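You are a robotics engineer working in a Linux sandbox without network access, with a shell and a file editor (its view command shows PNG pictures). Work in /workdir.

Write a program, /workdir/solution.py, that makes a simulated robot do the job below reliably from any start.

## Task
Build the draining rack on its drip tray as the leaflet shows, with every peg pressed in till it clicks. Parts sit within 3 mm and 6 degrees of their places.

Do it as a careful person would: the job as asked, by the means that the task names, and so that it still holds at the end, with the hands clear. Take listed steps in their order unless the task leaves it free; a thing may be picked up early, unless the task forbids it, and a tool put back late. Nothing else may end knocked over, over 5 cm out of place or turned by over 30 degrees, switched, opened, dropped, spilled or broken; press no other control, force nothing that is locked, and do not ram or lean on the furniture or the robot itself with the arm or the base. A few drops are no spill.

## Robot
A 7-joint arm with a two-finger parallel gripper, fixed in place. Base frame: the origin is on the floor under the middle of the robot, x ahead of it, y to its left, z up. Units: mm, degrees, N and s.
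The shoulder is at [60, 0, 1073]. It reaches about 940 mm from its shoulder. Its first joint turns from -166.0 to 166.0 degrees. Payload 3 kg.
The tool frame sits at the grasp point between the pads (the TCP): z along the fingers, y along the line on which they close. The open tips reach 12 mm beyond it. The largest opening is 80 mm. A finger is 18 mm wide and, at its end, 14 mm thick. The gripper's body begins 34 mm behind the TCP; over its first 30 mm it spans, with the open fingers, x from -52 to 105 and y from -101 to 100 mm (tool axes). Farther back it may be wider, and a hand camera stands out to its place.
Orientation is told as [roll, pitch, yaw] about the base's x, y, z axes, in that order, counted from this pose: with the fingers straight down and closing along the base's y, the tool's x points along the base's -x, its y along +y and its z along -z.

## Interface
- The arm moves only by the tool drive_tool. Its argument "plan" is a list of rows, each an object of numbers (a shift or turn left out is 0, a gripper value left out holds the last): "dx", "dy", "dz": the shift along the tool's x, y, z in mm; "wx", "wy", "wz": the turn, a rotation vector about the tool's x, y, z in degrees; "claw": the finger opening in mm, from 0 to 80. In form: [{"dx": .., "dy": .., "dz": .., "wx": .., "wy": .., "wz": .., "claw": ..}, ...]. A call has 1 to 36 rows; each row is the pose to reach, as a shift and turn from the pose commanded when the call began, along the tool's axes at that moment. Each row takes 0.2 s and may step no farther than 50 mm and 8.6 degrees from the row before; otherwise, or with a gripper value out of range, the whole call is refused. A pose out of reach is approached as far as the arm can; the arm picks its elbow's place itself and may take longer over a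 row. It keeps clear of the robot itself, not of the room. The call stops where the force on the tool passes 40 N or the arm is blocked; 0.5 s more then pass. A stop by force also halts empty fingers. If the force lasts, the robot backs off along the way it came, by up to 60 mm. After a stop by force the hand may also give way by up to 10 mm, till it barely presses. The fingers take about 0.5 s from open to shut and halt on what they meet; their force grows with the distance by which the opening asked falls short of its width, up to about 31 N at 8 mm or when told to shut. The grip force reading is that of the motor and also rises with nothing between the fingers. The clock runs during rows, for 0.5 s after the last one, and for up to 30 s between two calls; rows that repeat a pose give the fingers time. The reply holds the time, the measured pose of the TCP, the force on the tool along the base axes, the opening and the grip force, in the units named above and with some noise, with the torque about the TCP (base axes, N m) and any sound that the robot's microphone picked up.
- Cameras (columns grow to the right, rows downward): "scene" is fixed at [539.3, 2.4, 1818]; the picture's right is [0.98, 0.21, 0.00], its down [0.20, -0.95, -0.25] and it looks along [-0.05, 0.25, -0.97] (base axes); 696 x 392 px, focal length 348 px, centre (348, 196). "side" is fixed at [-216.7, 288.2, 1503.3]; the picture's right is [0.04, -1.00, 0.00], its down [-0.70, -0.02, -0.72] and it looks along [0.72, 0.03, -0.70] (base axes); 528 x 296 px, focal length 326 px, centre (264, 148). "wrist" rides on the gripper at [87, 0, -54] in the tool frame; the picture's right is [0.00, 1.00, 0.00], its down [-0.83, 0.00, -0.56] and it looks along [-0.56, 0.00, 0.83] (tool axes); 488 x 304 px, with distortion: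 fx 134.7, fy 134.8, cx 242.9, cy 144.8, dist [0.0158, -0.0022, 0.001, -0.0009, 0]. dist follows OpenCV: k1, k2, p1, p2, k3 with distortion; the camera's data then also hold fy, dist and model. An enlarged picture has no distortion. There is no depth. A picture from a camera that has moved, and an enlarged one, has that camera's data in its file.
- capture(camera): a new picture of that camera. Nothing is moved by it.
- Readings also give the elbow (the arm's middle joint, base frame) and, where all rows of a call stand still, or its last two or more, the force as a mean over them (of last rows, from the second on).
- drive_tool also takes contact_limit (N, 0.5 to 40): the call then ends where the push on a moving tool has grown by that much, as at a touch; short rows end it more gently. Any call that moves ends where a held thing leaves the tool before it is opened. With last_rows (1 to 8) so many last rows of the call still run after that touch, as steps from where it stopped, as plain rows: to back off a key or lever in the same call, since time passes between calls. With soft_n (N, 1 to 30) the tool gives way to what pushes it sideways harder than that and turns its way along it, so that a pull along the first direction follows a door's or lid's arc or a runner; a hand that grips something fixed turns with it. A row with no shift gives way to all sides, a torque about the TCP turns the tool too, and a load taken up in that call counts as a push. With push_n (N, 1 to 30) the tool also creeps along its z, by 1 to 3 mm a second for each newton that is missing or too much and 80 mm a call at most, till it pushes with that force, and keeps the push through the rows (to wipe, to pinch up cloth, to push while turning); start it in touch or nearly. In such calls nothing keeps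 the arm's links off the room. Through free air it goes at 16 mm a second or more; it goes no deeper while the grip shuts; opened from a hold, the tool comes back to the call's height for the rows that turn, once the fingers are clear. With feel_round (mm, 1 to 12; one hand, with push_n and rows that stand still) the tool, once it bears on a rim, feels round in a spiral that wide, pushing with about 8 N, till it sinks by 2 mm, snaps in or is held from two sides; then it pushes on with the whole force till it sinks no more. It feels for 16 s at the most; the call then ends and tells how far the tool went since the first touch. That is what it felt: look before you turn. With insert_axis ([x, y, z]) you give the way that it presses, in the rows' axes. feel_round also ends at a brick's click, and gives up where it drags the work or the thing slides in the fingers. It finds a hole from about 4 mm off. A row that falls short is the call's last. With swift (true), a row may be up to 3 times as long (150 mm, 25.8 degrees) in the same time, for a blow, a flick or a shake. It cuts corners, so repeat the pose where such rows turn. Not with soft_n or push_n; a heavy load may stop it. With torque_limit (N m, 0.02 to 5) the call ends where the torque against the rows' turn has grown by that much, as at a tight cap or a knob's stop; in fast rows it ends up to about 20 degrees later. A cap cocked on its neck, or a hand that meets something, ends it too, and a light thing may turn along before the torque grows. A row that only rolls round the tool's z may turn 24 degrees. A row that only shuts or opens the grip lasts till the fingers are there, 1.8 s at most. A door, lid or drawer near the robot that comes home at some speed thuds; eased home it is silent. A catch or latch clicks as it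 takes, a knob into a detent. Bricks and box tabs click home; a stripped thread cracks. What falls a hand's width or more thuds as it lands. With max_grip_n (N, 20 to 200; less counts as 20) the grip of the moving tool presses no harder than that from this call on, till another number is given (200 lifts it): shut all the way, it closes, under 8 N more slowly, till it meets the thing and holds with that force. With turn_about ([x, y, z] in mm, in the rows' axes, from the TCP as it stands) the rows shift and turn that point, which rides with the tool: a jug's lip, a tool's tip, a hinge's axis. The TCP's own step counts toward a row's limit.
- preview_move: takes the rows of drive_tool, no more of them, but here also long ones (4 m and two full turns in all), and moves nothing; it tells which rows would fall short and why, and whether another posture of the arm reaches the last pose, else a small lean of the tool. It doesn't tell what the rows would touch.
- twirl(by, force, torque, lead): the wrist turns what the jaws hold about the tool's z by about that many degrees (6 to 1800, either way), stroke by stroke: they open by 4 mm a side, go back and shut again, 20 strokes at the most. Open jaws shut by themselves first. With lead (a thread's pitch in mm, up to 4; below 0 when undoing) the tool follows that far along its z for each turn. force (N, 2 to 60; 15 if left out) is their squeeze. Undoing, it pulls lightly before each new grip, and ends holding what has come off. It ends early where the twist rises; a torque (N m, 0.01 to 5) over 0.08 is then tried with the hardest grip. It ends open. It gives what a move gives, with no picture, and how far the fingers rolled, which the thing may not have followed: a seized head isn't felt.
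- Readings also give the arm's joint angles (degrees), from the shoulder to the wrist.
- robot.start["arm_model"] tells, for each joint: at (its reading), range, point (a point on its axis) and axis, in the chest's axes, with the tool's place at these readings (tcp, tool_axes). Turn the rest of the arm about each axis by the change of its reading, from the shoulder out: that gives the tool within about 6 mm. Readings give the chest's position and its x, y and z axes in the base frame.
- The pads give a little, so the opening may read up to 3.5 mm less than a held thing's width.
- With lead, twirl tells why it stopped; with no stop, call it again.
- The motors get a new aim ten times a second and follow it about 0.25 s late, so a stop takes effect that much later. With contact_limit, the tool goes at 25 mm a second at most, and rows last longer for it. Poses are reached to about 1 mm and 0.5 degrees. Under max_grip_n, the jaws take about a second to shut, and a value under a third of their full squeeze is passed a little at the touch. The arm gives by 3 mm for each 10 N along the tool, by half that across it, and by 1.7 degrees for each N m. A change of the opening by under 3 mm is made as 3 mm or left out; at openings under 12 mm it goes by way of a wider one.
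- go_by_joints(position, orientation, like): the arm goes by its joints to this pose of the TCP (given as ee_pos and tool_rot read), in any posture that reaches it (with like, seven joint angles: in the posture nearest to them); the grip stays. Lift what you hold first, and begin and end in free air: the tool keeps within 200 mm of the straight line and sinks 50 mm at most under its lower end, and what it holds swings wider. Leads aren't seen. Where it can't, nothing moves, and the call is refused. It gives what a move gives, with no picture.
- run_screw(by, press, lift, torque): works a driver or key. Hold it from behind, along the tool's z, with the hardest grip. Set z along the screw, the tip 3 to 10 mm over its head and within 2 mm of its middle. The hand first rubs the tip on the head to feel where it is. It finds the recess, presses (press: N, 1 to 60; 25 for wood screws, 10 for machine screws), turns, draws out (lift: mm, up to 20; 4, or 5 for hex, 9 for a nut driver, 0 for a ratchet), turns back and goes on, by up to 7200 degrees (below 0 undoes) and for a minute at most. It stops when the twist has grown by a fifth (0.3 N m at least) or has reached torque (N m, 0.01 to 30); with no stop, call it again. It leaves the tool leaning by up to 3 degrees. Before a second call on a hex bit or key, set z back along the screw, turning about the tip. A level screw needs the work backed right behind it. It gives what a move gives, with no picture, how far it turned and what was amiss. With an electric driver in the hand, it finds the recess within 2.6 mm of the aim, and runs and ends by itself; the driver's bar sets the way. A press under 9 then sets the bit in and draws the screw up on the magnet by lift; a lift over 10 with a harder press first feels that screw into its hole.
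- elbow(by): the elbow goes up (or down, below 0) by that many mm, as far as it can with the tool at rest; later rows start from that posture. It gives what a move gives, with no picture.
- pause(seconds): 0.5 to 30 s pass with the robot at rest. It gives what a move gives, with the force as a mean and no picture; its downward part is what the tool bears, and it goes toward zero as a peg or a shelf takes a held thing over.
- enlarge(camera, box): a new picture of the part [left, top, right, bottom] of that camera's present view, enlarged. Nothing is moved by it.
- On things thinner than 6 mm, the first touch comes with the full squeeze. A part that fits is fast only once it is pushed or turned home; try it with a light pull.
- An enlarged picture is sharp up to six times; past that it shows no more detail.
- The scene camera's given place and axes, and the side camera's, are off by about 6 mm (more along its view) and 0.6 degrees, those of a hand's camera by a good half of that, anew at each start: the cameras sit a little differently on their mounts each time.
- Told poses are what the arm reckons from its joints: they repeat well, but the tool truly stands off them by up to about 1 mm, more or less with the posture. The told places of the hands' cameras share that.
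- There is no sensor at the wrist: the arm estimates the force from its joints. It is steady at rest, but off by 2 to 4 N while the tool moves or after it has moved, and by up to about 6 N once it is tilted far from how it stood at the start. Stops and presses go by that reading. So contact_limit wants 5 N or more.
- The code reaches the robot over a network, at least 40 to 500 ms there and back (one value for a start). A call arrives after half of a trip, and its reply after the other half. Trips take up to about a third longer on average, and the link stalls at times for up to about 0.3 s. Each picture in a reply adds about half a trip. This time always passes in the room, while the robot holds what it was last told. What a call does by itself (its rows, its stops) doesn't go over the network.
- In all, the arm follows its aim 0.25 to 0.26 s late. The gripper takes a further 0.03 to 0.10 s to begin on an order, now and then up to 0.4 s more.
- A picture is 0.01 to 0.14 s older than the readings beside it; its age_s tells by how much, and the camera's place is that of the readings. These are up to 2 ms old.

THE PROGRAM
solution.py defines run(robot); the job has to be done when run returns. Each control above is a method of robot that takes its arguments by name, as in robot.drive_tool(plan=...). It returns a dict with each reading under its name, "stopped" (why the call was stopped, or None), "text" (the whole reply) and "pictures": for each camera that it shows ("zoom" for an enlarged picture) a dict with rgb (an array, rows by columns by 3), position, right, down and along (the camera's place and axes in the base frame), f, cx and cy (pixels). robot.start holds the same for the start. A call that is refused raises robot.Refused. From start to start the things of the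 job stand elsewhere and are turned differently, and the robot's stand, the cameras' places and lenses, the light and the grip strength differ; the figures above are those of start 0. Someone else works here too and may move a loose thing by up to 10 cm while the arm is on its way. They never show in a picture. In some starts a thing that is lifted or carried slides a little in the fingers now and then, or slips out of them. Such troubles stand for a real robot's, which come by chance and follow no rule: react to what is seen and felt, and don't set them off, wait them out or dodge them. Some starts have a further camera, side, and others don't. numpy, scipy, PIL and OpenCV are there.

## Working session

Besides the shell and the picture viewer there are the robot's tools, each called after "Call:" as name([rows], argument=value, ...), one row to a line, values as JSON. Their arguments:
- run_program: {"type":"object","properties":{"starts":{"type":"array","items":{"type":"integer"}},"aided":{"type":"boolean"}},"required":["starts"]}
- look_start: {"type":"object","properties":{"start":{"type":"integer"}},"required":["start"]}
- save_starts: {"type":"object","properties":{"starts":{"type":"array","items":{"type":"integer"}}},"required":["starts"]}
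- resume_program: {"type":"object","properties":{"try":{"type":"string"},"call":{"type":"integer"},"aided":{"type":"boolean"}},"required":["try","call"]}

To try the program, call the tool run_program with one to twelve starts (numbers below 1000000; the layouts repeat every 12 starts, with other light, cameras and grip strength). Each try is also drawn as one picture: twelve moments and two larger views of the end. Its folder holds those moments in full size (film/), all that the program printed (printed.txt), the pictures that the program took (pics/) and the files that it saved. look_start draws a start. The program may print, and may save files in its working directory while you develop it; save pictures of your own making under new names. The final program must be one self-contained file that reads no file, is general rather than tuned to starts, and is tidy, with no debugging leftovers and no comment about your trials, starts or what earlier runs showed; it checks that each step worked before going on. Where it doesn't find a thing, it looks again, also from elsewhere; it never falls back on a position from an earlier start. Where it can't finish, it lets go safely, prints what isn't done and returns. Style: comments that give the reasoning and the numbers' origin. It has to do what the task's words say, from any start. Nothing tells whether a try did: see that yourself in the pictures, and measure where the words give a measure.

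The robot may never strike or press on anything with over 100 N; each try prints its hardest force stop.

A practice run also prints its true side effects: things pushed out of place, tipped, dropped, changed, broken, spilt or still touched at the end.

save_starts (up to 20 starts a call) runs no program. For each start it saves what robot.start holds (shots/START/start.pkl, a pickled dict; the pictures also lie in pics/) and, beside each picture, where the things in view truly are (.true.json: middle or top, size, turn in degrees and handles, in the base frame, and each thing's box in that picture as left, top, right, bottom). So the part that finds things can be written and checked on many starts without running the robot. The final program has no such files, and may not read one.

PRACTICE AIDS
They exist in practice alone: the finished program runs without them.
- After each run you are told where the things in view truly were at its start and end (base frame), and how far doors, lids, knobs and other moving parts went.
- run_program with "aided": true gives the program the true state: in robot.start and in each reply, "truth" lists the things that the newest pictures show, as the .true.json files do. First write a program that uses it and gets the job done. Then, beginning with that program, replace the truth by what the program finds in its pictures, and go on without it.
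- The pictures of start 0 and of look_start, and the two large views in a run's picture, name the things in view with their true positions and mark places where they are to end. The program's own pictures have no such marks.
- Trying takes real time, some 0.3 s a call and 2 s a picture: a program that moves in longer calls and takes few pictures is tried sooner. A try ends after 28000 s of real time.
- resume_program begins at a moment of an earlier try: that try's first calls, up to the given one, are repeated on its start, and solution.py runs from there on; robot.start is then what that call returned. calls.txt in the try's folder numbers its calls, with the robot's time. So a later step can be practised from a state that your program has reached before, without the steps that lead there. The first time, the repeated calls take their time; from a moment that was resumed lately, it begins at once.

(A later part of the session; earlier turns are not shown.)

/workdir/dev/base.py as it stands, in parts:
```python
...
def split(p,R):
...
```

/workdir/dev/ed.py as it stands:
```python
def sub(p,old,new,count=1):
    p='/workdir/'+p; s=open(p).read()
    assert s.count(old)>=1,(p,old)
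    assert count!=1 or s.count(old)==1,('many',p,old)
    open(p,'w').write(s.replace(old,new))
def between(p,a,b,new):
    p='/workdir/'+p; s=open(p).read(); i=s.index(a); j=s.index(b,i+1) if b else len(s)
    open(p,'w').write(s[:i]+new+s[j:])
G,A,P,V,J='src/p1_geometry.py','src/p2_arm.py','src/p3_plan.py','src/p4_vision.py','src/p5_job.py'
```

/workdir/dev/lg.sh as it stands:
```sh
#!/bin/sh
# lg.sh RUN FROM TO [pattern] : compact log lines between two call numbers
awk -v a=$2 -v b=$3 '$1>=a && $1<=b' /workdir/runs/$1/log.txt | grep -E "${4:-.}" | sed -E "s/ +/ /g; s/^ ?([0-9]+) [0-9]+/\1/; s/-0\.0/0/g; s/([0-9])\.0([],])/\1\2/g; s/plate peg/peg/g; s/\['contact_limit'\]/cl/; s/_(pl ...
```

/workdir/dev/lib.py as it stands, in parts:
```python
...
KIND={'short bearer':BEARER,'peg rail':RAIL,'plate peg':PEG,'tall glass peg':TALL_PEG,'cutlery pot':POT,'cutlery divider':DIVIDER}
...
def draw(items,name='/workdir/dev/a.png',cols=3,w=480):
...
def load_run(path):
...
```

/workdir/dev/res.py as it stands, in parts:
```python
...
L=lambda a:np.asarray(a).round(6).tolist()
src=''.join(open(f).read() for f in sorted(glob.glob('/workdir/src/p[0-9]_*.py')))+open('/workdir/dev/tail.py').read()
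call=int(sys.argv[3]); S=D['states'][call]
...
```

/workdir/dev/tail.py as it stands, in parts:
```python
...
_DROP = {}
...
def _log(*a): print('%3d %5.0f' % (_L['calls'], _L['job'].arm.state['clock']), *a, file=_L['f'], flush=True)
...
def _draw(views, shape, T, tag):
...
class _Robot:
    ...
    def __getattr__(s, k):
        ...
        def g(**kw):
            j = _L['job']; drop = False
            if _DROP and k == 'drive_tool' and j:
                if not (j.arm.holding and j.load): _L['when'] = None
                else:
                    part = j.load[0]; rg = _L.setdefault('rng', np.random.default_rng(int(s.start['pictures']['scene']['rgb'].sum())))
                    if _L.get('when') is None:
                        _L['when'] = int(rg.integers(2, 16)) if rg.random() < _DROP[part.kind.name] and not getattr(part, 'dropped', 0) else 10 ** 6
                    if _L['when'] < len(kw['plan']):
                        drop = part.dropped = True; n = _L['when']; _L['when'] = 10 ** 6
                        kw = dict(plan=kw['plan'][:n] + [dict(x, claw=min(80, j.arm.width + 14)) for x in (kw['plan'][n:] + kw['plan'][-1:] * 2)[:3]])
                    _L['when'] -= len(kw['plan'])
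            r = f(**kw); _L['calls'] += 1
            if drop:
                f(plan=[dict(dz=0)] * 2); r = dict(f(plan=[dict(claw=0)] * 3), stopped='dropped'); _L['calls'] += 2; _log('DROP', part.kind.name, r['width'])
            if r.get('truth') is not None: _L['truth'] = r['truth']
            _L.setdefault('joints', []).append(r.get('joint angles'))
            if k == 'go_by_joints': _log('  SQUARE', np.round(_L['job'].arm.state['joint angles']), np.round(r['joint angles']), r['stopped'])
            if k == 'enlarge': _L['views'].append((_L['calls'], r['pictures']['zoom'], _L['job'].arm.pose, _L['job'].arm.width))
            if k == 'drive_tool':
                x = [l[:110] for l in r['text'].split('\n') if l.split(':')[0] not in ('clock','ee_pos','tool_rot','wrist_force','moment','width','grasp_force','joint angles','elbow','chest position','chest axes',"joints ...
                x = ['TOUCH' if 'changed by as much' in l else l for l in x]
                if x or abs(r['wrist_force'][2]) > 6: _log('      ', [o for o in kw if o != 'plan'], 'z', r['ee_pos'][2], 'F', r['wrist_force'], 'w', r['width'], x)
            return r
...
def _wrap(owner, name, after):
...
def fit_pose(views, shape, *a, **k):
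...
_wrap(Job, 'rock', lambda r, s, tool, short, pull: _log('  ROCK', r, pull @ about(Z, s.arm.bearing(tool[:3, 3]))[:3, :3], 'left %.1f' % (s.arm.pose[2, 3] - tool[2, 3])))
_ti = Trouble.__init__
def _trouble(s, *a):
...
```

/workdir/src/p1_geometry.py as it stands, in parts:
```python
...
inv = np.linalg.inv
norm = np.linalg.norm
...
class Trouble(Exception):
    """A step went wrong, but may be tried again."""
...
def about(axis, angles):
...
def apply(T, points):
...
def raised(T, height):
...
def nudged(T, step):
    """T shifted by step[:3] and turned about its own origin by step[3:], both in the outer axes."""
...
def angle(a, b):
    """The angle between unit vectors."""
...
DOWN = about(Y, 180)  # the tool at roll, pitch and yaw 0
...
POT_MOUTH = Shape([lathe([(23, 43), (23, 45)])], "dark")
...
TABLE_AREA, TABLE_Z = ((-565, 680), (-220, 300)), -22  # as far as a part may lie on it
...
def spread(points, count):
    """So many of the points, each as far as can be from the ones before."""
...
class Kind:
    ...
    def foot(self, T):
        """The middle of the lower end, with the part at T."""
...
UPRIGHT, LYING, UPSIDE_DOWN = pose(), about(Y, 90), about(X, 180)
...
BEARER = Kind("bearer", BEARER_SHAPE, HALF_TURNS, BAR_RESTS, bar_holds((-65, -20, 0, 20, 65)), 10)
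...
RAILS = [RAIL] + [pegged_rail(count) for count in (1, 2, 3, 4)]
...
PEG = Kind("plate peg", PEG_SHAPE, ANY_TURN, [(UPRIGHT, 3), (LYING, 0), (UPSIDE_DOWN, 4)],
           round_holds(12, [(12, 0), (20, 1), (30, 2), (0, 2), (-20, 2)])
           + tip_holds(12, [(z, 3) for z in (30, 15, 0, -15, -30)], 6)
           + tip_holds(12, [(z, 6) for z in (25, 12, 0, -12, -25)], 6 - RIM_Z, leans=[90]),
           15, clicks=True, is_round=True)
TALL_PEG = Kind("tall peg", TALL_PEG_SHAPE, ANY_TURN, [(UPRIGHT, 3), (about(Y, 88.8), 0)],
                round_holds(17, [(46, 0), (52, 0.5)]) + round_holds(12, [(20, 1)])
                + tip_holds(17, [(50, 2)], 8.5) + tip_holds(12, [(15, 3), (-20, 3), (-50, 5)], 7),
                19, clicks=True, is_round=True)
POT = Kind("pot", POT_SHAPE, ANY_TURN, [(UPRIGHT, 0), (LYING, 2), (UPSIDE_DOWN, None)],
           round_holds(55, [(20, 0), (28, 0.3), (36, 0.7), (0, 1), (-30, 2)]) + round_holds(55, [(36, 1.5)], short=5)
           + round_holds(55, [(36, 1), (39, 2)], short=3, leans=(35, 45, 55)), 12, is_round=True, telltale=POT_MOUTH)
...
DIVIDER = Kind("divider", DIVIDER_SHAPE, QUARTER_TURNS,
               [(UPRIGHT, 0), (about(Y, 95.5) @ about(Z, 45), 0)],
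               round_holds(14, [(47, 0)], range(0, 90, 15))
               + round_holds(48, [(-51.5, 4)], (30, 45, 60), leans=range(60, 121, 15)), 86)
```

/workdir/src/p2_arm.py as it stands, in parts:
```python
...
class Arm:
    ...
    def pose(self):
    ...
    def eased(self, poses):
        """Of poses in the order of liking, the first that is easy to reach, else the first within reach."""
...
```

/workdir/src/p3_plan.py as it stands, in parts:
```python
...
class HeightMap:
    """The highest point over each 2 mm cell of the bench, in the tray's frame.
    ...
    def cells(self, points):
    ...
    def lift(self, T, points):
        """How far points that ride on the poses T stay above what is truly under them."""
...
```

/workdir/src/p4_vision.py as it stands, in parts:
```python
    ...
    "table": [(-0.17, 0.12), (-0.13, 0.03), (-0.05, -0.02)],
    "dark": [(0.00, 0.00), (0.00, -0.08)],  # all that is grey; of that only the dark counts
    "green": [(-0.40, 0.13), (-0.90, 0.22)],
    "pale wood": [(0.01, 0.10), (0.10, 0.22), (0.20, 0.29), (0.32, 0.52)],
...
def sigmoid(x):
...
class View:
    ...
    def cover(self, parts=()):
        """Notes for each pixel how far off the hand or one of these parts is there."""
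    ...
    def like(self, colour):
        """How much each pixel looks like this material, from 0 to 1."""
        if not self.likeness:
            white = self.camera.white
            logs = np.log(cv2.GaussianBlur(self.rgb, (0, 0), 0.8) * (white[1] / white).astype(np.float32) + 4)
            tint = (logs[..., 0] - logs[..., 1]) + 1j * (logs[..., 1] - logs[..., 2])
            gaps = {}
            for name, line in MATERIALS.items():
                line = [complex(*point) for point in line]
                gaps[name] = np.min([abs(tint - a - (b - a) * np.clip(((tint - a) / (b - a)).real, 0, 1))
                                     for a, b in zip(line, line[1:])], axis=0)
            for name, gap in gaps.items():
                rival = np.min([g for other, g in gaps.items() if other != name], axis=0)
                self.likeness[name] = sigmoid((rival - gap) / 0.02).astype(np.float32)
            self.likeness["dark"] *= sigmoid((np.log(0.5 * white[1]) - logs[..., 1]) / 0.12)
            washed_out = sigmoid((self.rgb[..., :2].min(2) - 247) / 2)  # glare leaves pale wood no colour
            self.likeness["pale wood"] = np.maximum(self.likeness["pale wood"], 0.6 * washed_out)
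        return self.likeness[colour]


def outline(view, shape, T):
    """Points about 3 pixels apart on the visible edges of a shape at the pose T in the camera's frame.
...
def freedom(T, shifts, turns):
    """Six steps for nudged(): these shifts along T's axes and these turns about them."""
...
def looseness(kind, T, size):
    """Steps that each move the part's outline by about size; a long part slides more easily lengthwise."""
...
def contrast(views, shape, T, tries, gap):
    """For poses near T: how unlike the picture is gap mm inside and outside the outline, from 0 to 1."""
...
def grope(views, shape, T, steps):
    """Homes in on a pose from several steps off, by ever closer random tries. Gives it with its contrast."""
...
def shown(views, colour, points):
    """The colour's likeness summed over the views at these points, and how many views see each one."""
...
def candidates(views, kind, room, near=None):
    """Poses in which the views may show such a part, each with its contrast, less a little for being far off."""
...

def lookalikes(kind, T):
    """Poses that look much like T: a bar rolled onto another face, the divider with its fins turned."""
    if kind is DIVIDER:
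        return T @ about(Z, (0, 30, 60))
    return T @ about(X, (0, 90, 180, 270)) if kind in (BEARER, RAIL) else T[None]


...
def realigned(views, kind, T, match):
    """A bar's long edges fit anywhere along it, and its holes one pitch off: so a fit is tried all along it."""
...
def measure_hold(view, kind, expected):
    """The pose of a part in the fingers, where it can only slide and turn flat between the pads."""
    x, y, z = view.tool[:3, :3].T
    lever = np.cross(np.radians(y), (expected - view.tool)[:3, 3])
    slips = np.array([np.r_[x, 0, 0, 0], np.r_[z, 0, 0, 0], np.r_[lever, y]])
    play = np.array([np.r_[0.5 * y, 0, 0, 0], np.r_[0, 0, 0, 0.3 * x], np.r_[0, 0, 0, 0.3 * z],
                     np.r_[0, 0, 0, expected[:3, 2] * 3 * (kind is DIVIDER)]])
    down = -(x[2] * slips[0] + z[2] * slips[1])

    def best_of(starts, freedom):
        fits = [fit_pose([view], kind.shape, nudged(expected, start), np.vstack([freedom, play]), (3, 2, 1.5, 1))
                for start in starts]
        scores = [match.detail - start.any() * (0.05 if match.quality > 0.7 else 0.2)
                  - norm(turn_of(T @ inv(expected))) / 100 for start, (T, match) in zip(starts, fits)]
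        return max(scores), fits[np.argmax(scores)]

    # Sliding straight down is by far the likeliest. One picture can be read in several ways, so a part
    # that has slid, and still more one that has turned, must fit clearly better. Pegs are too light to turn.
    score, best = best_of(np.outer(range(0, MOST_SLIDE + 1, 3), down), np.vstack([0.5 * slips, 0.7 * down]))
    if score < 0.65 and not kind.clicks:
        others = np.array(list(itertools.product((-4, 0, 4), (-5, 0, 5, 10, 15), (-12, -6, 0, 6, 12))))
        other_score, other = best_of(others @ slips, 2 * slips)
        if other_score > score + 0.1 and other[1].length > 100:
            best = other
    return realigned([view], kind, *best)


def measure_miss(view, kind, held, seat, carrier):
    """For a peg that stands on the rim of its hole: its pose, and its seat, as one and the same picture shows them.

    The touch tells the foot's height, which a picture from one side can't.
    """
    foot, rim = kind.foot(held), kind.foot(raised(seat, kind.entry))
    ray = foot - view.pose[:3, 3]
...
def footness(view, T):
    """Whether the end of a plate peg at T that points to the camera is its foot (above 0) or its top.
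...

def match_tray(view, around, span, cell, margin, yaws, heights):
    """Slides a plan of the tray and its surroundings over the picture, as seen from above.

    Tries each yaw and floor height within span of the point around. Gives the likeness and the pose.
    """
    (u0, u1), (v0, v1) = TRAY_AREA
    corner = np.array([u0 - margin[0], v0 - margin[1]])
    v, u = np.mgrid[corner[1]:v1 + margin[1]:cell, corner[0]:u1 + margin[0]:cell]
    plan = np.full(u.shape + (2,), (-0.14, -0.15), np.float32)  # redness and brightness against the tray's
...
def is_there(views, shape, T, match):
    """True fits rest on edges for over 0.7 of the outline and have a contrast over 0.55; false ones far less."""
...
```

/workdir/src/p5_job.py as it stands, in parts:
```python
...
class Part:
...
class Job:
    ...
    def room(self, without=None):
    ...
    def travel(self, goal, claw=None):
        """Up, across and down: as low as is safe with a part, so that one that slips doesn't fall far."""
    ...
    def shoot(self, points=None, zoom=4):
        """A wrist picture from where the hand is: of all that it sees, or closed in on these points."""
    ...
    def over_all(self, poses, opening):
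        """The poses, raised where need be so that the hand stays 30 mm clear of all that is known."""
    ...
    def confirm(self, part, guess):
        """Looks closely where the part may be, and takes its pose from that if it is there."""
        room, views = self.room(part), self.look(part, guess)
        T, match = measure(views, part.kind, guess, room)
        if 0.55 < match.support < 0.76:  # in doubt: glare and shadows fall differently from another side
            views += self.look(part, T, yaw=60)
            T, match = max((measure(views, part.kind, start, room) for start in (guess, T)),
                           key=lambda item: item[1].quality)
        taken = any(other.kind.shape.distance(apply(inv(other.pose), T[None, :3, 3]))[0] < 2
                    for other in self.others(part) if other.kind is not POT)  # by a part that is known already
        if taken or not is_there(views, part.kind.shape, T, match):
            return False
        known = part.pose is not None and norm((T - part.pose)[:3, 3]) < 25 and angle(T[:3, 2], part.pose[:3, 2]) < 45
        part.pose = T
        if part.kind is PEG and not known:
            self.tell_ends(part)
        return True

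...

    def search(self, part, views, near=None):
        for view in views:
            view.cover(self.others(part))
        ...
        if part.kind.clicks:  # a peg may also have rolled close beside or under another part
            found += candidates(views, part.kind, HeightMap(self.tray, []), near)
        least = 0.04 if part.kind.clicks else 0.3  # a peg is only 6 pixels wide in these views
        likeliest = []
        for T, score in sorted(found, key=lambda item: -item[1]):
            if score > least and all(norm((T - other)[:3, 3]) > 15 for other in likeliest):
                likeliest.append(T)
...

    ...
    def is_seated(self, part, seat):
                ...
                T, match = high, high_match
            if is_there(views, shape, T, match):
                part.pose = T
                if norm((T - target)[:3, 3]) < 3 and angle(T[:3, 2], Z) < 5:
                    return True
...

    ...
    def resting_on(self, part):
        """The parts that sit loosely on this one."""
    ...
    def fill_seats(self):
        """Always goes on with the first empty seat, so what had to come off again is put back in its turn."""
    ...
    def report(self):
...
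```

View /workdir/dev/a.png

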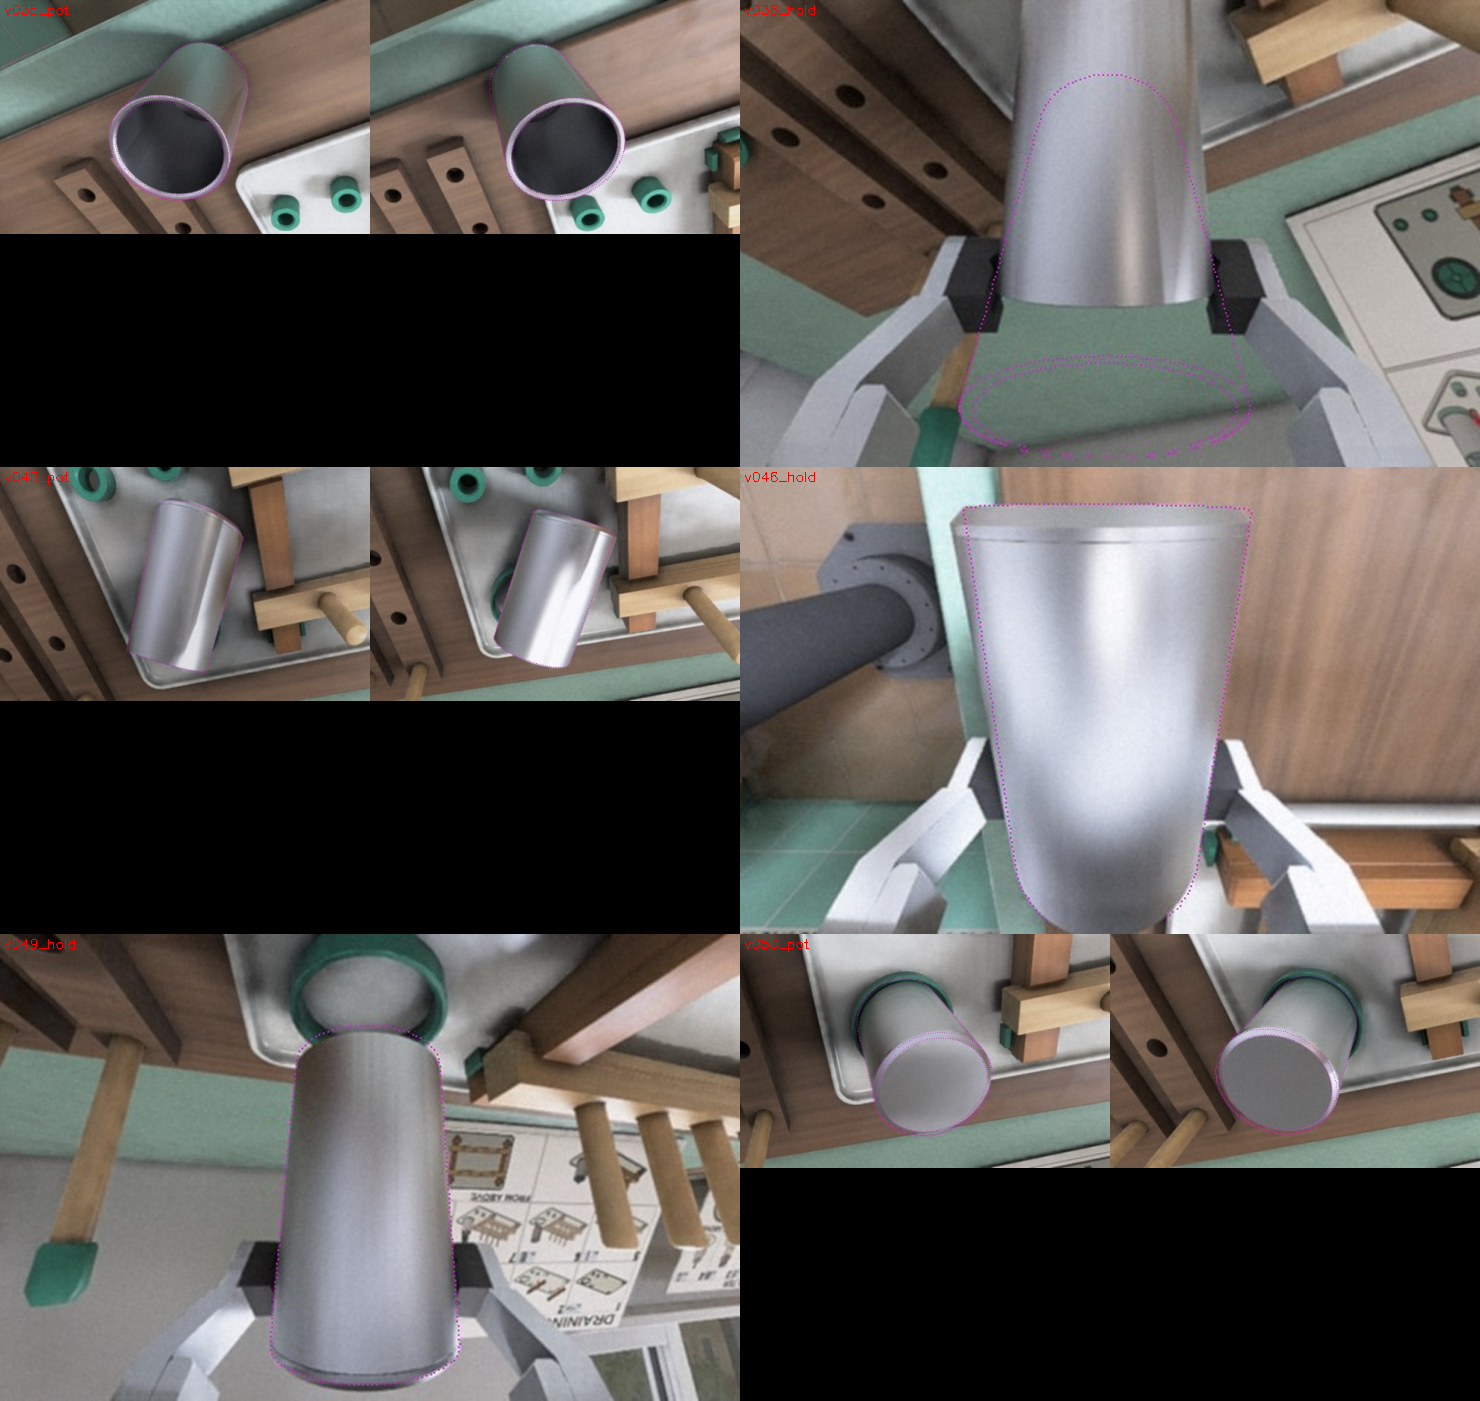

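```bash
cd /workdir/dev; grep -c "DROP pot" ../runs/0[12]*/log.txt | grep -v ":0" | tr '\n' ' '; for r in 018_start3604 023_start3604 024_start4801 024_start3600; do grep -A12 "DROP pot" ../runs/$r/log.txt | grep "see pot True" | head -1 | sed -E 's/ +/ /g' | cut -c1-140; done; python3 - <<'E'
from ed import *
sub(V, '''            self.likeness["dark"] *= sigmoid(''', '''            self.likeness["dark"] = self.likeness["grey"] * sigmoid(''')
sub(V, '''    "dark": [(0.00, 0.00), (0.00, -0.08)],  # all that is grey; of that only the dark counts
''', '''    "grey": [(0.00, 0.00), (0.00, -0.08)],  # the tray, and the pot, which is "dark" inside
''')
sub(V, '''def lookalikes(kind, T):''', '''def fallen_pots(views, room, near=None):
    """As candidates(), for a pot whose dark mouth doesn't show: a grey patch with the pot's outline."""
    shape, skin = POT.shape, spread(POT.shape.skin(3), 100)
    turns = [UPSIDE_DOWN, *(about(Z, np.arange(0, 180, 12)) @ LYING)]
    tile, tries = np.mgrid[-35:36:7, -35:36:7, :1].reshape(3, -1).T, []
    for middle in np.mgrid[slice(*TABLE_AREA[0], 77), slice(*TABLE_AREA[1], 77), :1].reshape(3, -1).T:
        spots = apply(room.tray, middle + tile)
        total, seen = shown(views, "grey", spots + 30 * Z)
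        if np.mean(total / (seen + 0.1)) < 0.1 or near is not None and norm((spots - near)[:, :2], axis=1).min() > 200:
            continue
        for turn in turns:
            poses = pose(spots) @ turn
            poses = raised(poses, -room.lift(poses, skin))
            total, seen = shown(views, "grey", apply(poses, skin))
            scores = contrast(views, shape, poses[len(tile) // 2], poses, 4) * total.sum(1) / (seen.sum(1) + 20)
            tries.append((scores.max(), poses[scores.argmax()]))
    found = []
    for _, T in sorted(tries, key=lambda item: -item[0])[:8]:
        T, score = grope(views, shape, T, looseness(POT, T, 3.5))
        total, seen = shown(views, "grey", apply(T, skin)[None])
        found.append((T, score * total.sum() / (seen.sum() + 20)))
    return found


def lookalikes(kind, T):''')
E
cat > t_pot.py <<'E'
from lib import *
KN={k.name:k for k in KIND.values()}
KINDS=[BEARER,*RAILS,PEG,TALL_PEG,POT,DIVIDER]
items=[]
for run in sys.argv[1:]:
    V,D=load_run(run); done=set()
    for r in D['rec']:
        if r['what']=='candidates' and r['kind']=='pot' and r['calls'][0]>60 and r['calls'][0] not in done:
            done.add(r['calls'][0]); st=D['states'][max(k for k in D['states'] if k<r['calls'][0])]
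            parts=[Part(KINDS[k],np.array(T)) for k,T,*_ in st['parts'] if KINDS[k] is not POT]
            vs=[V[c] for c in r['calls']]
            for v in vs: v.cover(parts)
            c=np.array(r['truth'][0]['centre']) if r['truth'] else np.zeros(3); t0=time.time()
            f=sorted(fallen_pots(vs,HeightMap(D['tray'],parts),c if len(vs)==2 else None),key=lambda x:-x[1])
            print(run,r['calls'][0],len(vs),'tilt',r['truth'] and r['truth'][0]['tilt'],['%.2f/%.0f'%(s,norm(T[:3,3]-c)) for T,s in f],'%.0fs'%(time.time()-t0))
            if len(vs)==2 and f: items+=[(v,[(POT.shape,f[0][0])],r['calls'][0]) for v in vs]
if items: draw(items[:12],cols=4,w=400)
E
python3 t_pot.py 031_start7203
```

```text
../runs/023_start3607/log.txt:1 ../runs/023_start3609/log.txt:1 ../runs/024_start3611/log.txt:1 ../runs/024_start4801/log.txt:1 838 1210 see pot True [437.4 110.4 38. ] up[0.0, 0.0, 1.0] s0.82 d0.83 n780 c0.63 ERR[-1.4 0.8 -0.4] tilt 0/0 v088_pot
031_start7203 459 2 tilt 70 ['0.38/4', '0.36/4', '0.36/1', '0.35/11', '0.35/3', '0.31/71', '0.28/41', '0.27/125'] 1s
031_start7203 471 2 tilt 70 ['0.47/5', '0.46/4', '0.46/4', '0.46/4', '0.45/4', '0.38/5', '0.35/46', '0.33/60'] 1s
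031_start7203 479 6 tilt 70 ['0.46/8', '0.45/7', '0.45/6', '0.45/8', '0.45/8', '0.35/33', '0.32/186', '0.29/211'] 7s
```

```bash
cd /workdir/dev; python3 - <<'E'
from ed import *
sub(J, '''            found += candidates(views, part.kind, HeightMap(self.tray, []), near)
''', '''            found += candidates(views, part.kind, HeightMap(self.tray, []), near)
        if part.kind is POT:
            found += fallen_pots(views, self.room(part), near)
''')
between(J, '''        if part.kind is PEG and not known:''', '''    def search(''', '''        if abs(T[2, 2]) > 0.9 and part.kind is POT:
            part.pose = T if (T[2, 2] > 0) == mouth_up(views, T) else T @ UPSIDE_DOWN
        elif part.kind in (PEG, POT) and not known:
            self.tell_ends(part)
        return True

    def tell_ends(self, part):
        """Looks at both ends of a peg or pot that has fallen, from 45 degrees above, to see which is its foot."""
        part.strayed, T = True, part.pose
        if abs(T[2, 2]) > 0.9:  # a peg that still stands is taken to be the right way up
            part.pose = T @ UPSIDE_DOWN if T[2, 2] < 0 else T
            return
        bearing, scores = self.arm.bearing(T[:3, 3]), []
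        yaw = (np.degrees(np.arctan2(T[1, 2], T[0, 2])) - bearing) % 180 - 90  # the hand's length along the part
        detours = pose(np.outer(self.DETOURS, about(Z, bearing)[:3, 0]))
        for end in (T @ UPSIDE_DOWN, T):
            above = pose(T[:3, 3] + 140 * end[:3, 2] * (1, 1, 0) + 55 * Z, (bearing + yaw) * Z) @ pose(60 * X) @ DOWN
            self.travel(self.arm.eased(self.over_all(detours @ above, 80)), 80)
            corners = part.kind.shape.pieces[0]
            view = self.shoot(apply(end, corners[corners[:, 2] > 0]), zoom=6)
            view.cover(self.others(part))
            seen, _ = fit_pose([view], part.kind.shape, end, freedom(end, (0.7, 0.7, 0.7), (0.5, 0.5, 0)), (2, 1))
            scores.append(footness(view, seen) if part.kind is PEG else -darkness([view], seen))
        if scores[1] > scores[0]:
            part.pose = T @ UPSIDE_DOWN

''')
sub(J, '''            if is_there(views, shape, T, match):
                part.pose = T
''', '''            if part.kind is POT and not self.resting_on(part) and not mouth_up(views, T):
                continue
            if is_there(views, shape, T, match):
                part.pose = T
''')
sub(V, '''def match_tray(''', '''def darkness(views, T):
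    """How dark the pictures are where a pot at T has its mouth, from 0 to 1. Its base is bright metal."""
    total, count = shown(views, "dark", apply(T, POT_MOUTH.skin(4))[None])
    return total.sum() / (count.sum() + 1)


def mouth_up(views, T):
    """Whether a pot that stands at T, or the other way up, shows its mouth."""
    return darkness(views, T if T[2, 2] > 0 else T @ UPSIDE_DOWN) > 0.3


def match_tray(''')
between(V, '''    if score < 0.65 and not kind.clicks:''', '''    return realigned([view], kind, *best)''', '''    if score < 0.65 and not kind.clicks:
        others = []
        for turn in range(-66, 67, 6):  # what hangs from the very tips may swing far
            moves = np.array(list(itertools.product(range(-15, 16, 3), range(-6, 31, 3), [0]))) @ slips
            swung = view.tool @ about(Y, turn) @ inv(view.tool) @ expected
            tries = nudged(swung, moves)
            scores = contrast([view], kind.shape, tries[len(tries) // 2], tries, 2)
            others += [(scores[k], tries[k]) for k in np.argsort(-scores)[:2]]
        fits = [fit_pose([view], kind.shape, T, np.vstack([2 * slips, play]), (3, 2, 1.5, 1))
                for _, T in sorted(others, key=lambda item: -item[0])[:20]]
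        other = max(fits, key=lambda item: item[1].detail * (item[1].length > 100))
        if other[1].detail > max(score + 0.15, 0.7):
            best = other
''')
E
cat t_h2.py; cat > t_mouth.py <<'E'
from lib import *
for f in sorted(glob.glob('/workdir/runs/0[23]*/dump.pkl')):
    run=f.split('/')[3]
    if run[:3] not in('024','029','031'): continue
    V,D=load_run(run); out=[]
    L=[l for l in open(f'/workdir/runs/{run}/log.txt') if 'see pot True' in l]
    for l in L[:8]:
        import re
        c=int(l.split()[0]); p=np.array(re.search(r'True \[(.*?)\]',l).group(1).split(),float); tilt=int(re.search(r'tilt \d+/(\d+)',l).group(1)) if 'tilt' in l else -1
        if tilt not in (0,180): continue
        vs=[V[k] for k in sorted(V) if k<=c][-2:]
        for v in vs: v.cover()
        out.append('%s%.2f'%('U' if tilt==180 else 'r' if abs(p[0]-173)<5 else '',darkness(vs,D['tray']@pose(p))))
    print(run,*out)
E
python3 t_mouth.py
```

```text
from lib import *
import os
KN={k.name:k for k in KIND.values()}
def samples(kinds):
    for f in sorted(glob.glob('/workdir/runs/*/dump.pkl')):
        run=f.split('/')[3]
        if run<'016': continue
        V,D=load_run(run)
        for r in D.get('rec',[]):
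            if r['what']=='hold' and r['kind'] in kinds and r['truth']:
                t=min(r['truth'],key=lambda t:norm(r['guess'][:3,3]-t['centre']))
                v=V[r['calls'][0]]; v.cover(); yield run,r['calls'][0],v,KN[r['kind']],r['guess'],t
if __name__=='__main__':
  items=[]
  for run,c,v,kind,E,t in samples(['plate peg']):
    if (run,c) in (('024_start3600',462),('023_start3604',228)) or (run=='024_start4801' and c>1100) or (run=='024_start3600' and c in(278,)) :
        x,y,z=v.tool[:3,:3].T
        out=[]
        for s in range(0,28,3):
            T,m=fit_pose([v],kind.shape,raised(E,-s),np.array([np.r_[.5*x,0,0,0],np.r_[.5*z,0,0,0],np.r_[0,0,.7,0,0,0],np.r_[.5*y,0,0,0],np.r_[0,0,0,.5*y]]),(3,2,1.5,1))
            out.append('%.0f:%.2f/%.2f/%.2f'%(E[2,3]-T[2,3],m.support,m.detail,contrast([v],kind.shape,T,T[None],1.5)[0]))
            if s==0: items.append((v,[(kind.shape,T)],c))
        print(run,c,'true %.1f'%(E[2,3]-t['centre'][2]),*out)
  draw(items[:6],cols=3)
024_start3600 0.84 0.86 r0.60 r0.02
024_start3604 0.87 0.89 r0.71 r0.01
024_start3611 0.75 0.73 0.47 r0.56
024_start4801 0.44 0.79 0.63 r0.69 r0.68 0.42 r0.64 r0.01
024_start4805 0.86
024_start4810 0.85
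029_start4805 0.87 0.86 r0.68 r0.66
029_start4810 0.83 0.86 r0.63 r0.03
029_start6002 0.87 0.87 r0.58 r0.02
029_start6007 0.80
031_start7200 0.91 0.90 r0.76 r0.01
031_start7201 0.70 0.70 r0.67 r0.01
031_start7203 0.86 0.85 U0.13 U0.11 U0.15 U0.11
031_start7205 0.85 0.83 r0.66 r0.03
031_start7206 0.78 0.78 r0.64 r0.02
031_start7208 0.82 0.79 r0.66 r0.02
```

```bash
cd /workdir/dev; python3 - <<'E'
t=open('t_mouth.py').read()
t=t.replace("out.append('%s%.2f'%(","P=apply(D['tray']@pose(p),POT_MOUTH.skin(4)); b=np.median([np.median(v.rgb[v.cells(apply(inv(v.pose),P))[0]].mean(1))/v.camera.white.mean() for v in vs])\n        out.append('%s%.2f'%(").replace("darkness(vs,D['tray']@pose(p))","b").replace("('024','029','031')","('016','023','024','029','031')").replace("0[23]*","0[123]*")
open('t_mouth2.py','w').write(t)
E
python3 t_mouth2.py | awk '{printf "%s | ", substr($0,10)}'
```

```text
1205 0.29 0.29 r0.35 | 2400 0.24 0.26 r0.29 | 2401 0.17 0.15 r0.29 | 2404 0.16 0.19 r0.29 | 2405 0.26 0.26 r0.30 | 2406 0.22 0.19 r0.33 | 2408 0.26 0.24 r0.31 | 2409 0.18 0.19 r0.28 | 3600 0.28 | 3602 0.15 0.15 0.15 0.16 r0.31 r0.22 | 3604 0.17 0.16 r0.28 | 3607 0.24 0.25 0.23 0.22 r0.30 r0.20 | 3609 0.17 0.19 | 3611 0.30 | 3600 0.28 0.28 r0.27 r0.23 | 3604 0.16 0.17 r0.27 r0.23 | 3611 0.29 0.31 0.23 r0.27 | 4801 0.19 0.16 0.16 r0.28 r0.28 0.20 r0.31 r0.20 | 4805 0.24 | 4810 0.26 | 4805 0.24 0.26 r0.29 r0.30 | 4810 0.29 0.27 r0.32 r0.23 | 6002 0.16 0.16 r0.31 r0.24 | 6007 0.22 | 7200 0.27 0.30 r0.29 r0.22 | 7201 0.15 0.16 r0.28 r0.23 | 7203 0.20 0.26 U0.64 U0.65 U0.63 U0.64 | 7205 0.25 0.27 r0.29 r0.24 | 7206 0.17 0.18 r0.29 r0.23 | 7208 0.25 0.23 r0.30 r0.23 | 
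```

```bash
cd /workdir/dev; python3 - <<'E'
from ed import *
between(V, '''def darkness(views, T):''', '''def match_tray(''', '''def mouth_shade(views, T):
    """How bright the pictures are where a pot at T has its mouth, with the tray as 1."""
    shades = []
    for view in views:
        cells, inside = view.cells(apply(inv(view.pose) @ T, POT_MOUTH.skin(4)))
        shades += list(view.rgb[cells][inside].mean(1) / view.camera.white.mean())
    return np.median(shades) if shades else 0.45


def mouth_up(views, T):
    """Whether a pot that stands at T, or the other way up, shows its mouth (0.15 to 0.35) or base (0.65)."""
    return mouth_shade(views, T if T[2, 2] > 0 else T @ UPSIDE_DOWN) <= 0.45


''')
sub(J, '''-darkness([view], seen))''', '''mouth_shade([view], seen))''')
sub(J, '''            if part.kind is POT and not self.resting_on(part) and not mouth_up(views, T):
                continue
            if is_there(views, shape, T, match):
''', '''            if is_there(views, shape, T, match) and (part.kind is not POT or mouth_up(views, T)):
''')
sub('dev/tail.py', '''_ti = Trouble.__init__''', '''_wrap(globals(), 'mouth_shade', lambda r, v, T: abs(T[2, 2]) < .9 and _log('  END? pot %.2f' % r, _draw(v, POT.shape, T, 'end')))
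_ti = Trouble.__init__''')
E
cat > t_h3.py <<'E'
from lib import *
KN={k.name:k for k in KIND.values()}
items=[]
for f in sorted(glob.glob('/workdir/runs/*/dump.pkl')):
    run=f.split('/')[3]
    if run[:3] not in sys.argv[1:]: continue
    V,D=load_run(run); out=[]
    for r in D.get('rec',[]):
        if r['what']=='hold' and r['kind'] in('pot','divider','bearer') and r['truth']:
            t=min(r['truth'],key=lambda t:norm(r['guess'][:3,3]-t['centre'])); v=V[r['calls'][0]]; v.cover(); t0=time.time()
            T,m=measure_hold(v,KN[r['kind']],r['guess']); e=norm(T[:3,3]-t['centre']); e0=norm(r['guess'][:3,3]-t['centre'])
            if e>3.5 or e0>4 or m.detail<.7:
                print(run,r['calls'][0],r['kind'],'err %.1f (exp %.1f) d%.2f tilt %.0f/%.0f %.0fs'%(e,e0,m.detail,angle(T[:3,2],Z),t['tilt'],time.time()-t0)); items.append((v,[(KN[r['kind']].shape,T)],run[-4:]+' %d'%r['calls'][0]))
if items: draw(items[:9],cols=3,w=420)
E
python3 t_h3.py 016 023 024 029 031
```

```text
016_start1205 498 divider err 1.1 (exp 0.5) d0.48 tilt 96/95 0s
016_start2405 442 divider err 1.2 (exp 2.3) d0.65 tilt 95/95 0s
024_start4801 70 bearer err 1.3 (exp 17.1) d0.88 tilt 0/0 1s
024_start4801 988 divider err 4.6 (exp 3.6) d0.80 tilt 6/4 0s
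031_start7203 423 pot err 2.6 (exp 31.7) d0.91 tilt 36/38 0s
031_start7203 623 divider err 2.0 (exp 7.4) d0.88 tilt 0/0 0s
031_start7203 689 divider err 1.5 (exp 8.7) d0.88 tilt 0/0 0s
031_start7203 949 divider err 0.9 (exp 15.6) d0.87 tilt 0/0 0s
031_start7203 971 divider err 2.9 (exp 4.0) d0.79 tilt 0/2 0s
031_start7206 442 pot err 3.9 (exp 4.0) d0.67 tilt 0/0 0s
```

```bash
cd /workdir/dev; python3 - <<'E'
from ed import *
sub('dev/tail.py', '''int(rg.integers(2, 16)) if rg.random() < _DROP[part.kind.name] and not getattr(part, 'dropped', 0) else''', '''int(rg.integers(2, _DROP.get('rows', 16))) if rg.random() < _DROP.get(part.kind.name, 0) and getattr(part, 'dropped', 0) < _DROP.get('most', 1) else''')
sub('dev/tail.py', '''drop = part.dropped = True;''', '''drop = True; part.dropped = getattr(part, 'dropped', 0) + 1;''')
sub('dev/tail.py', '''np.random.default_rng(int(s.start['pictures']['scene']['rgb'].sum()))''', '''np.random.default_rng(_DROP.get('seed', 0) + int(next(iter(s.start['pictures'].values()))['rgb'].sum()))''')
E
cat > exp_pot.py <<'E'
def experiment(job):
    job.seats = job.seats[:14]
    try: job.fill_seats()
    except Trouble as t: print(t)
    print(job.report())
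E
python3 res.py 031_start7203 exp_pot.py 405
```

```text
(no output)
```

Call:
resume_program(try="031_start7203", call=405, aided=true)

```text
start 7203: the program ran to its end; ended at 724 s after 60 calls; force stops 0; side effects: none; picture: runs/032_start7203/film.png
truly, at the start (base frame, mm): short bearer middle [396.0, 566.0, 758.0], turned 45.0 degrees; short bearer middle [357.0, 605.0, 758.0], turned 45.0 degrees; peg rail middle [322.0, 702.0, 758.0], turned 30.0 degrees; peg rail middle [358.0, 450.0, 758.0], turned 133.0 degrees; cutlery pot middle [568.0, 213.0, 790.0], turned -14.0 degrees; cutlery divider middle [783.0, 176.0, 799.0], turned -87.0 degrees; plate peg middle [643.0, 191.0, 785.0], turned -45.0 degrees; plate peg middle [682.0, 230.0, 785.0], turned -45.0 degrees; plate peg middle [721.0, 269.0, 785.0], turned -45.0 degrees; plate peg middle [760.0, 308.0, 785.0], turned -45.0 degrees; plate peg middle [679.0, 156.0, 785.0], turned -45.0 degrees; plate peg middle [718.0, 194.0, 785.0], turned -45.0 degrees; plate peg middle [757.0, 233.0, 785.0], turned -45.0 degrees; plate peg middle [796.0, 272.0, 785.0], turned -45.0 degrees; tall glass peg middle [799.0, 346.0, 810.0], turned -45.0 degrees; tall glass peg middle [834.0, 311.0, 810.0], turned -45.0 degrees
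truly, at the end (base frame, mm): short bearer middle [470.0, 542.0, 765.0], turned 45.0 degrees; short bearer middle [600.0, 412.0, 765.0], turned 45.0 degrees; peg rail middle [505.0, 447.0, 777.0], turned 135.0 degrees; peg rail middle [565.0, 507.0, 777.0], turned 135.0 degrees; cutlery pot middle [688.0, 386.0, 797.0], turned -30.0 degrees; cutlery divider middle [687.0, 386.0, 810.0], turned -47.0 degrees; plate peg middle [520.0, 552.0, 815.0], turned -2.0 degrees; plate peg middle [580.0, 493.0, 815.0], turned 56.0 degrees; plate peg middle [460.0, 492.0, 815.0], turned 7.0 degrees; plate peg middle [520.0, 433.0, 815.0], turned 35.0 degrees; plate peg middle [550.0, 522.0, 815.0], turned 30.0 degrees; plate peg middle [609.0, 463.0, 815.0], turned -62.0 degrees; plate peg middle [490.0, 462.0, 815.0], turned 56.0 degrees; plate peg middle [549.0, 403.0, 815.0], turned -21.0 degrees; tall glass peg middle [799.0, 347.0, 810.0], turned -45.0 degrees; tall glass peg middle [834.0, 311.0, 810.0], turned -45.0 degrees
The rack is built, and every peg has clicked.
```

```bash
cd /workdir/dev; python3 res.py 031_start7203 exp_pot.py 405 "{'pot':1,'divider':1,'most':4,'rows':24,'seed':1}"
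```

```text
(no output)
```

Call:
resume_program(try="031_start7203", call=405, aided=true)

```text
start 7203: the program ran to its end; ended at 1361 s after 489 calls; force stops 0; side effects: none; picture: runs/033_start7203/film.png
truly, at the start (base frame, mm): short bearer middle [396.0, 566.0, 758.0], turned 45.0 degrees; short bearer middle [357.0, 605.0, 758.0], turned 45.0 degrees; peg rail middle [322.0, 702.0, 758.0], turned 30.0 degrees; peg rail middle [358.0, 450.0, 758.0], turned 133.0 degrees; cutlery pot middle [568.0, 213.0, 790.0], turned -14.0 degrees; cutlery divider middle [783.0, 176.0, 799.0], turned -87.0 degrees; plate peg middle [643.0, 191.0, 785.0], turned -45.0 degrees; plate peg middle [682.0, 230.0, 785.0], turned -45.0 degrees; plate peg middle [721.0, 269.0, 785.0], turned -45.0 degrees; plate peg middle [760.0, 308.0, 785.0], turned -45.0 degrees; plate peg middle [679.0, 156.0, 785.0], turned -45.0 degrees; plate peg middle [718.0, 194.0, 785.0], turned -45.0 degrees; plate peg middle [757.0, 233.0, 785.0], turned -45.0 degrees; plate peg middle [796.0, 272.0, 785.0], turned -45.0 degrees; tall glass peg middle [799.0, 346.0, 810.0], turned -45.0 degrees; tall glass peg middle [834.0, 311.0, 810.0], turned -45.0 degrees
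truly, at the end (base frame, mm): short bearer middle [470.0, 543.0, 765.0], turned 45.0 degrees; short bearer middle [600.0, 412.0, 765.0], turned 45.0 degrees; peg rail middle [505.0, 448.0, 777.0], turned 135.0 degrees; peg rail middle [565.0, 507.0, 777.0], turned 135.0 degrees; cutlery pot middle [510.0, 499.0, 780.0], turned 46.0 degrees; cutlery divider middle [500.0, 509.0, 782.0], turned 42.0 degrees; plate peg middle [520.0, 552.0, 815.0], turned -2.0 degrees; plate peg middle [580.0, 493.0, 815.0], turned 56.0 degrees; plate peg middle [460.0, 492.0, 815.0], turned 7.0 degrees; plate peg middle [520.0, 433.0, 815.0], turned 35.0 degrees; plate peg middle [550.0, 522.0, 815.0], turned 30.0 degrees; plate peg middle [609.0, 463.0, 815.0], turned -62.0 degrees; plate peg middle [489.0, 463.0, 815.0], turned 56.0 degrees; plate peg middle [550.0, 403.0, 815.0], turned -21.0 degrees; tall glass peg middle [799.0, 347.0, 810.0], turned -45.0 degrees; tall glass peg middle [834.0, 311.0, 810.0], turned -45.0 degrees
pot: it slipped out of the fingers
divider: it slipped out of the fingers
divider: it slipped out of the fingers
divider: it was not found
pot: it slipped out of the fingers
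pot: it was not found
divider: it was not found
divider: it was not found
divider: it was not found
divider: it was not found
a divider could not be brought to its place
Not in place: 1 x pot, 1 x divider
```

```bash
cd /workdir; dev/lg.sh 033_start7203 0 900 "DROP|TROUBLE|OBST|SHOVE|PLAN|END|see (pot|div)|40 N|cands" 150 | head -70
```

```text
6 see pot True [ 211.7 -162.3 38. ] up[0,0,1] s0.83 d0.84 n982 c0.75 ERR[-0.6 0.2 0.1] tilt 0/0 v001
7 PLAN pot lean 0>0 grip [ 0. 0. 20.] open 79 FINAL [173. 45. 45.] up[0,0,1]
19 DROP pot 0.0
19 TROUBLE ('it slipped out of the fingers',) [196.5 -84.6 100.6] up[0,0,-1] [26.7,29.3,0.1,112.1,-0.2,38.6,6.9] ['0.83']
28 see pot False [198.6 -84.2 60.5] up[04,04,1] s0.46 d0.46 n964 c0.40 ERR[42.6 62.5 22.7] tilt 3/0 v003
32 cands pot [('0.62',[210,-159,32]),('0.42',[260,-123,43]),('0.38',[278,-155,34]),('0.37',[247,-130,55])]
36 see pot True [ 212.4 -157.6 38. ] up[0,0,1] s0.87 d0.87 n982 c0.75 ERR[0.3 1. 0.1] tilt 0/0 v004
37 PLAN pot lean 0>0 grip [ 0. 0. 20.] open 79 FINAL [173. 45. 45.] up[0,0,1]
52 DROP pot 54.5
60 see pot True [173.1 45.8 45. ] up[0,0,1] s0.82 d0.85 n987 c0.72 ERR[-1. 0.1 0.2] tilt 0/0 v006
64 see divider True [389.5 -35.7 47. ] up[0,0,1] s0.87 d0.88 n378 c0.86 ERR[-0.5 0.1 0.2] tilt 0/0 v007
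65 PLAN divider lean 0>0 grip [-0. -0. 47.] open 38 FINAL [173.1 45.8 58. ] up[0,0,1]
76 DROP divider 0.0
76 TROUBLE ('it slipped out of the fingers',) [388.6 -35.3 205.6] up[0,0,-1] [16.3,41.9,-3.5,73.3,2.3,64.7,9.7] ['0.87']
80 see divider True [391.6 -34.4 47.2] up[0,0.01,1] s0.94 d0.94 n373 c0.86 ERR[-0.1 0.5 0.4] tilt 1/0 v008
81 PLAN divider lean 1>0 grip [-0. -0. 47.] open 38 FINAL [173.1 45.8 58. ] up[0,0,1]
96 DROP divider 0.0
96 TROUBLE ('it slipped out of the fingers',) [173.5 45.6 160.1] up[0,0,-1] [27.8,43.9,5.2,76.8,-4.1,59.7,-10.1] ['0.43']
107 see pot True [173.3 45.8 45. ] up[0,0,1] s0.91 d0.90 n528 c0.59 ERR[-0.9 -0.1 0.2] tilt 0/0 v011
111 see divider False [172.9 47.3 54. ] up[0,0,1] s0.78 d0.77 n26 c0.24 ERR[ 0.9 2.3 -3.9] tilt 0/0 v012
115 cands divider [('0.12',[152,-69,78]),('0.09',[186,-52,76])]
121 cands divider [('0.11',[152,-59,41])]
134 cands divider [('0.15',[142,-61,70])]
146 cands divider [('0.17',[191,-67,68]),('0.16',[152,-71,71])]
146 TROUBLE ('it was not found',) [ 500.2 -104.2 337. ] up[0,0,-1] [11.4,43.5,-14.3,52.2,9.9,85.2,-43.6] ['0.55']
155 see pot True [173.2 45.9 45. ] up[0,0,1] s0.95 d0.95 n531 c0.58 ERR[-0.9 0.1 0.1] tilt 0/0 v014
164 see divider True [170. 47.1 54. ] up[0,0,1] s0.68 d0.62 n92 c0.35 ERR[-1.3 4.2 -3.8] tilt 0/0 v015
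165 PLAN none
165 PLAN divider lean 0>0 grip [ 0. -0. 47.] open 38 FINAL [173.2 45.9 58. ] up[0,0,1]
165 PLAN divider lean 0>0 grip [ 0. -0. 47.] open 38 FINAL [173.2 45.9 58. ] up[0,0,1]
165 PLAN divider lean 0>0 grip [ 0. -0. 47.] open 38 FINAL [173.2 45.9 58. ] up[0,0,1]
165 PLAN divider lean 0>0 grip [ 0. -0. 47.] open 38 FINAL [173.2 45.9 58. ] up[0,0,1]
165 PLAN divider lean 0>0 grip [ 0. -0. 47.] open 38 FINAL [173.2 45.9 58. ] up[0,0,1]
165 PLAN none
165 PLAN divider lean 0>0 grip [ 0. -0. 47.] open 38 FINAL [173.2 45.9 58. ] up[0,0,1]
165 PLAN divider lean 0>0 grip [ 0. -0. 47.] open 38 FINAL [173.2 45.9 58. ] up[0,0,1]
165 OBSTACLES [('pot','[173.2 45.9 45. ] up')]
166 PLAN pot lean 0>0 grip [ 0. -0. 36.] open 79 VIA [-225. -140. 38.] up[0,0,1]
178 DROP pot 0.0
178 TROUBLE ('it slipped out of the fingers',) [-65.1 -65.7 204.3] up[0,0,-1] [54.1,17.9,-2.8,112.3,1.2,49.6,-7.1] ['0.85']
189 see pot False [-65.9 -64.6 141.5] up[0.08,0,1] s0.44 d0.44 n956 c0.34 ERR[-68.7 -19.9 113.7] tilt 4/89 v017
193 cands pot []
197 see pot False [ -6.2 -73. 133.6] up[-0.99,0.08,0.13] s0.50 d0.51 n405 c0.47 ERR[-32.6 -68.3 105.8] tilt 83/89 v018
201 cands pot [('0.28',[-26,-263,3]),('0.23',[-51,-116,26]),('0.19',[-25,-166,22])]
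205 see pot False [ 54.6 -54.9 27.5] up[-1,0,0] s0.52 d0.53 n281 c0.40 ERR[ 23. -98.7 -0.4] tilt 90/89 v019
213 see pot False [ -4.2 -74.6 105.5] up[-0.99,09,0.06] s0.62 d0.59 n943 c0.53 ERR[-32.4 -70.8 77.7] tilt 87/89 v020
225 cands pot []
229 see pot False [167.8 -62.1 53.3] up[-0.91,0.41,0.02] s0.52 d0.54 n415 c0.43 ERR[ 97.7 -184.1 25.4] tilt 89/89 v021
234 see pot False [-38. -55.8 27.5] up[-1,0,0] s0.41 d0.40 n233 c0.39 ERR[-42.8 -33.6 -0.3] tilt 90/89 v022
238 see pot False [ 2.5 -61.4 92.5] up[-1,04,0.03] s0.43 d0.44 n412 c0.40 ERR[-18.3 -66.3 64.7] tilt 88/89 v023
250 cands pot [('0.29',[47,-206,33]),('0.26',[46,-260,10]),('0.17',[-141,-190,14])]
254 see pot False [175.8 -17.4 5.5] up[-1,0,0] s0.49 d0.50 n458 c0.45 ERR[ 135. -158.3 -22.3] tilt 90/89 v024
258 see pot False [174.7 -60.6 48.8] up[-1,02,0.02] s0.49 d0.50 n423 c0.46 ERR[ 103.5 -187.9 20.9] tilt 89/89 v025
262 see pot False [166.8 -23.5 27.5] up[-1,0,0] s0.54 d0.54 n489 c0.45 ERR[ 124.3 -156.2 -0.4] tilt 90/89 v026
262 TROUBLE ('it was not found',) [157.3 24. 187.2] up[0,0,-1] [45.1,37.7,-16.2,84.9,11.6,58.9,-3.3] ['0.46']
271 see pot False [-67.7 -65.2 138.7] up[0.04,03,1] s0.46 d0.48 n951 c0.34 ERR[-70.4 -19. 110.8] tilt 3/89 v028
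275 cands pot []
280 see pot False [130.8 -21.9 27.5] up[-1,0,0] s0.49 d0.50 n331 c0.37 ERR[ 100.2 -129.5 -0.4] tilt 90/89 v029
288 see pot False [110.4 -79.1 20.5] up[-1,0,0] s0.58 d0.55 n831 c0.51 ERR[ 45.1 -155.4 -7.4] tilt 90/89 v030
292 see pot False [ -5.6 -72.4 133.4] up[-0.99,0.13,0.09] s0.51 d0.50 n406 c0.45 ERR[-31.8 -68.2 105.5] tilt 85/89 v031
296 cands pot [('0.20',[-32,-166,25]),('0.18',[5,-162,21])]
309 cands pot []
319 see pot True [-27.8 -75.3 20.3] up[-0.97,0.26,0] s0.64 d0.65 n610 c0.53 ERR[-49.5 -54.6 -7.6] tilt 90/89 v032
322 END? pot 0.89 v033
326 END? pot 0.89 v034
327 PLAN none
332 see divider False [168.7 38.9 54. ] up[0,0,1] s0.39 d0.37 n383 c0.25 ERR[ 180. -123.6 24.1] tilt 0/86 v035
336 cands divider [('0.10',[186,-52,71])]
340 cands divider [('0.15',[210,-48,75])]
352 cands divider [('0.15',[182,-58,74])]
```

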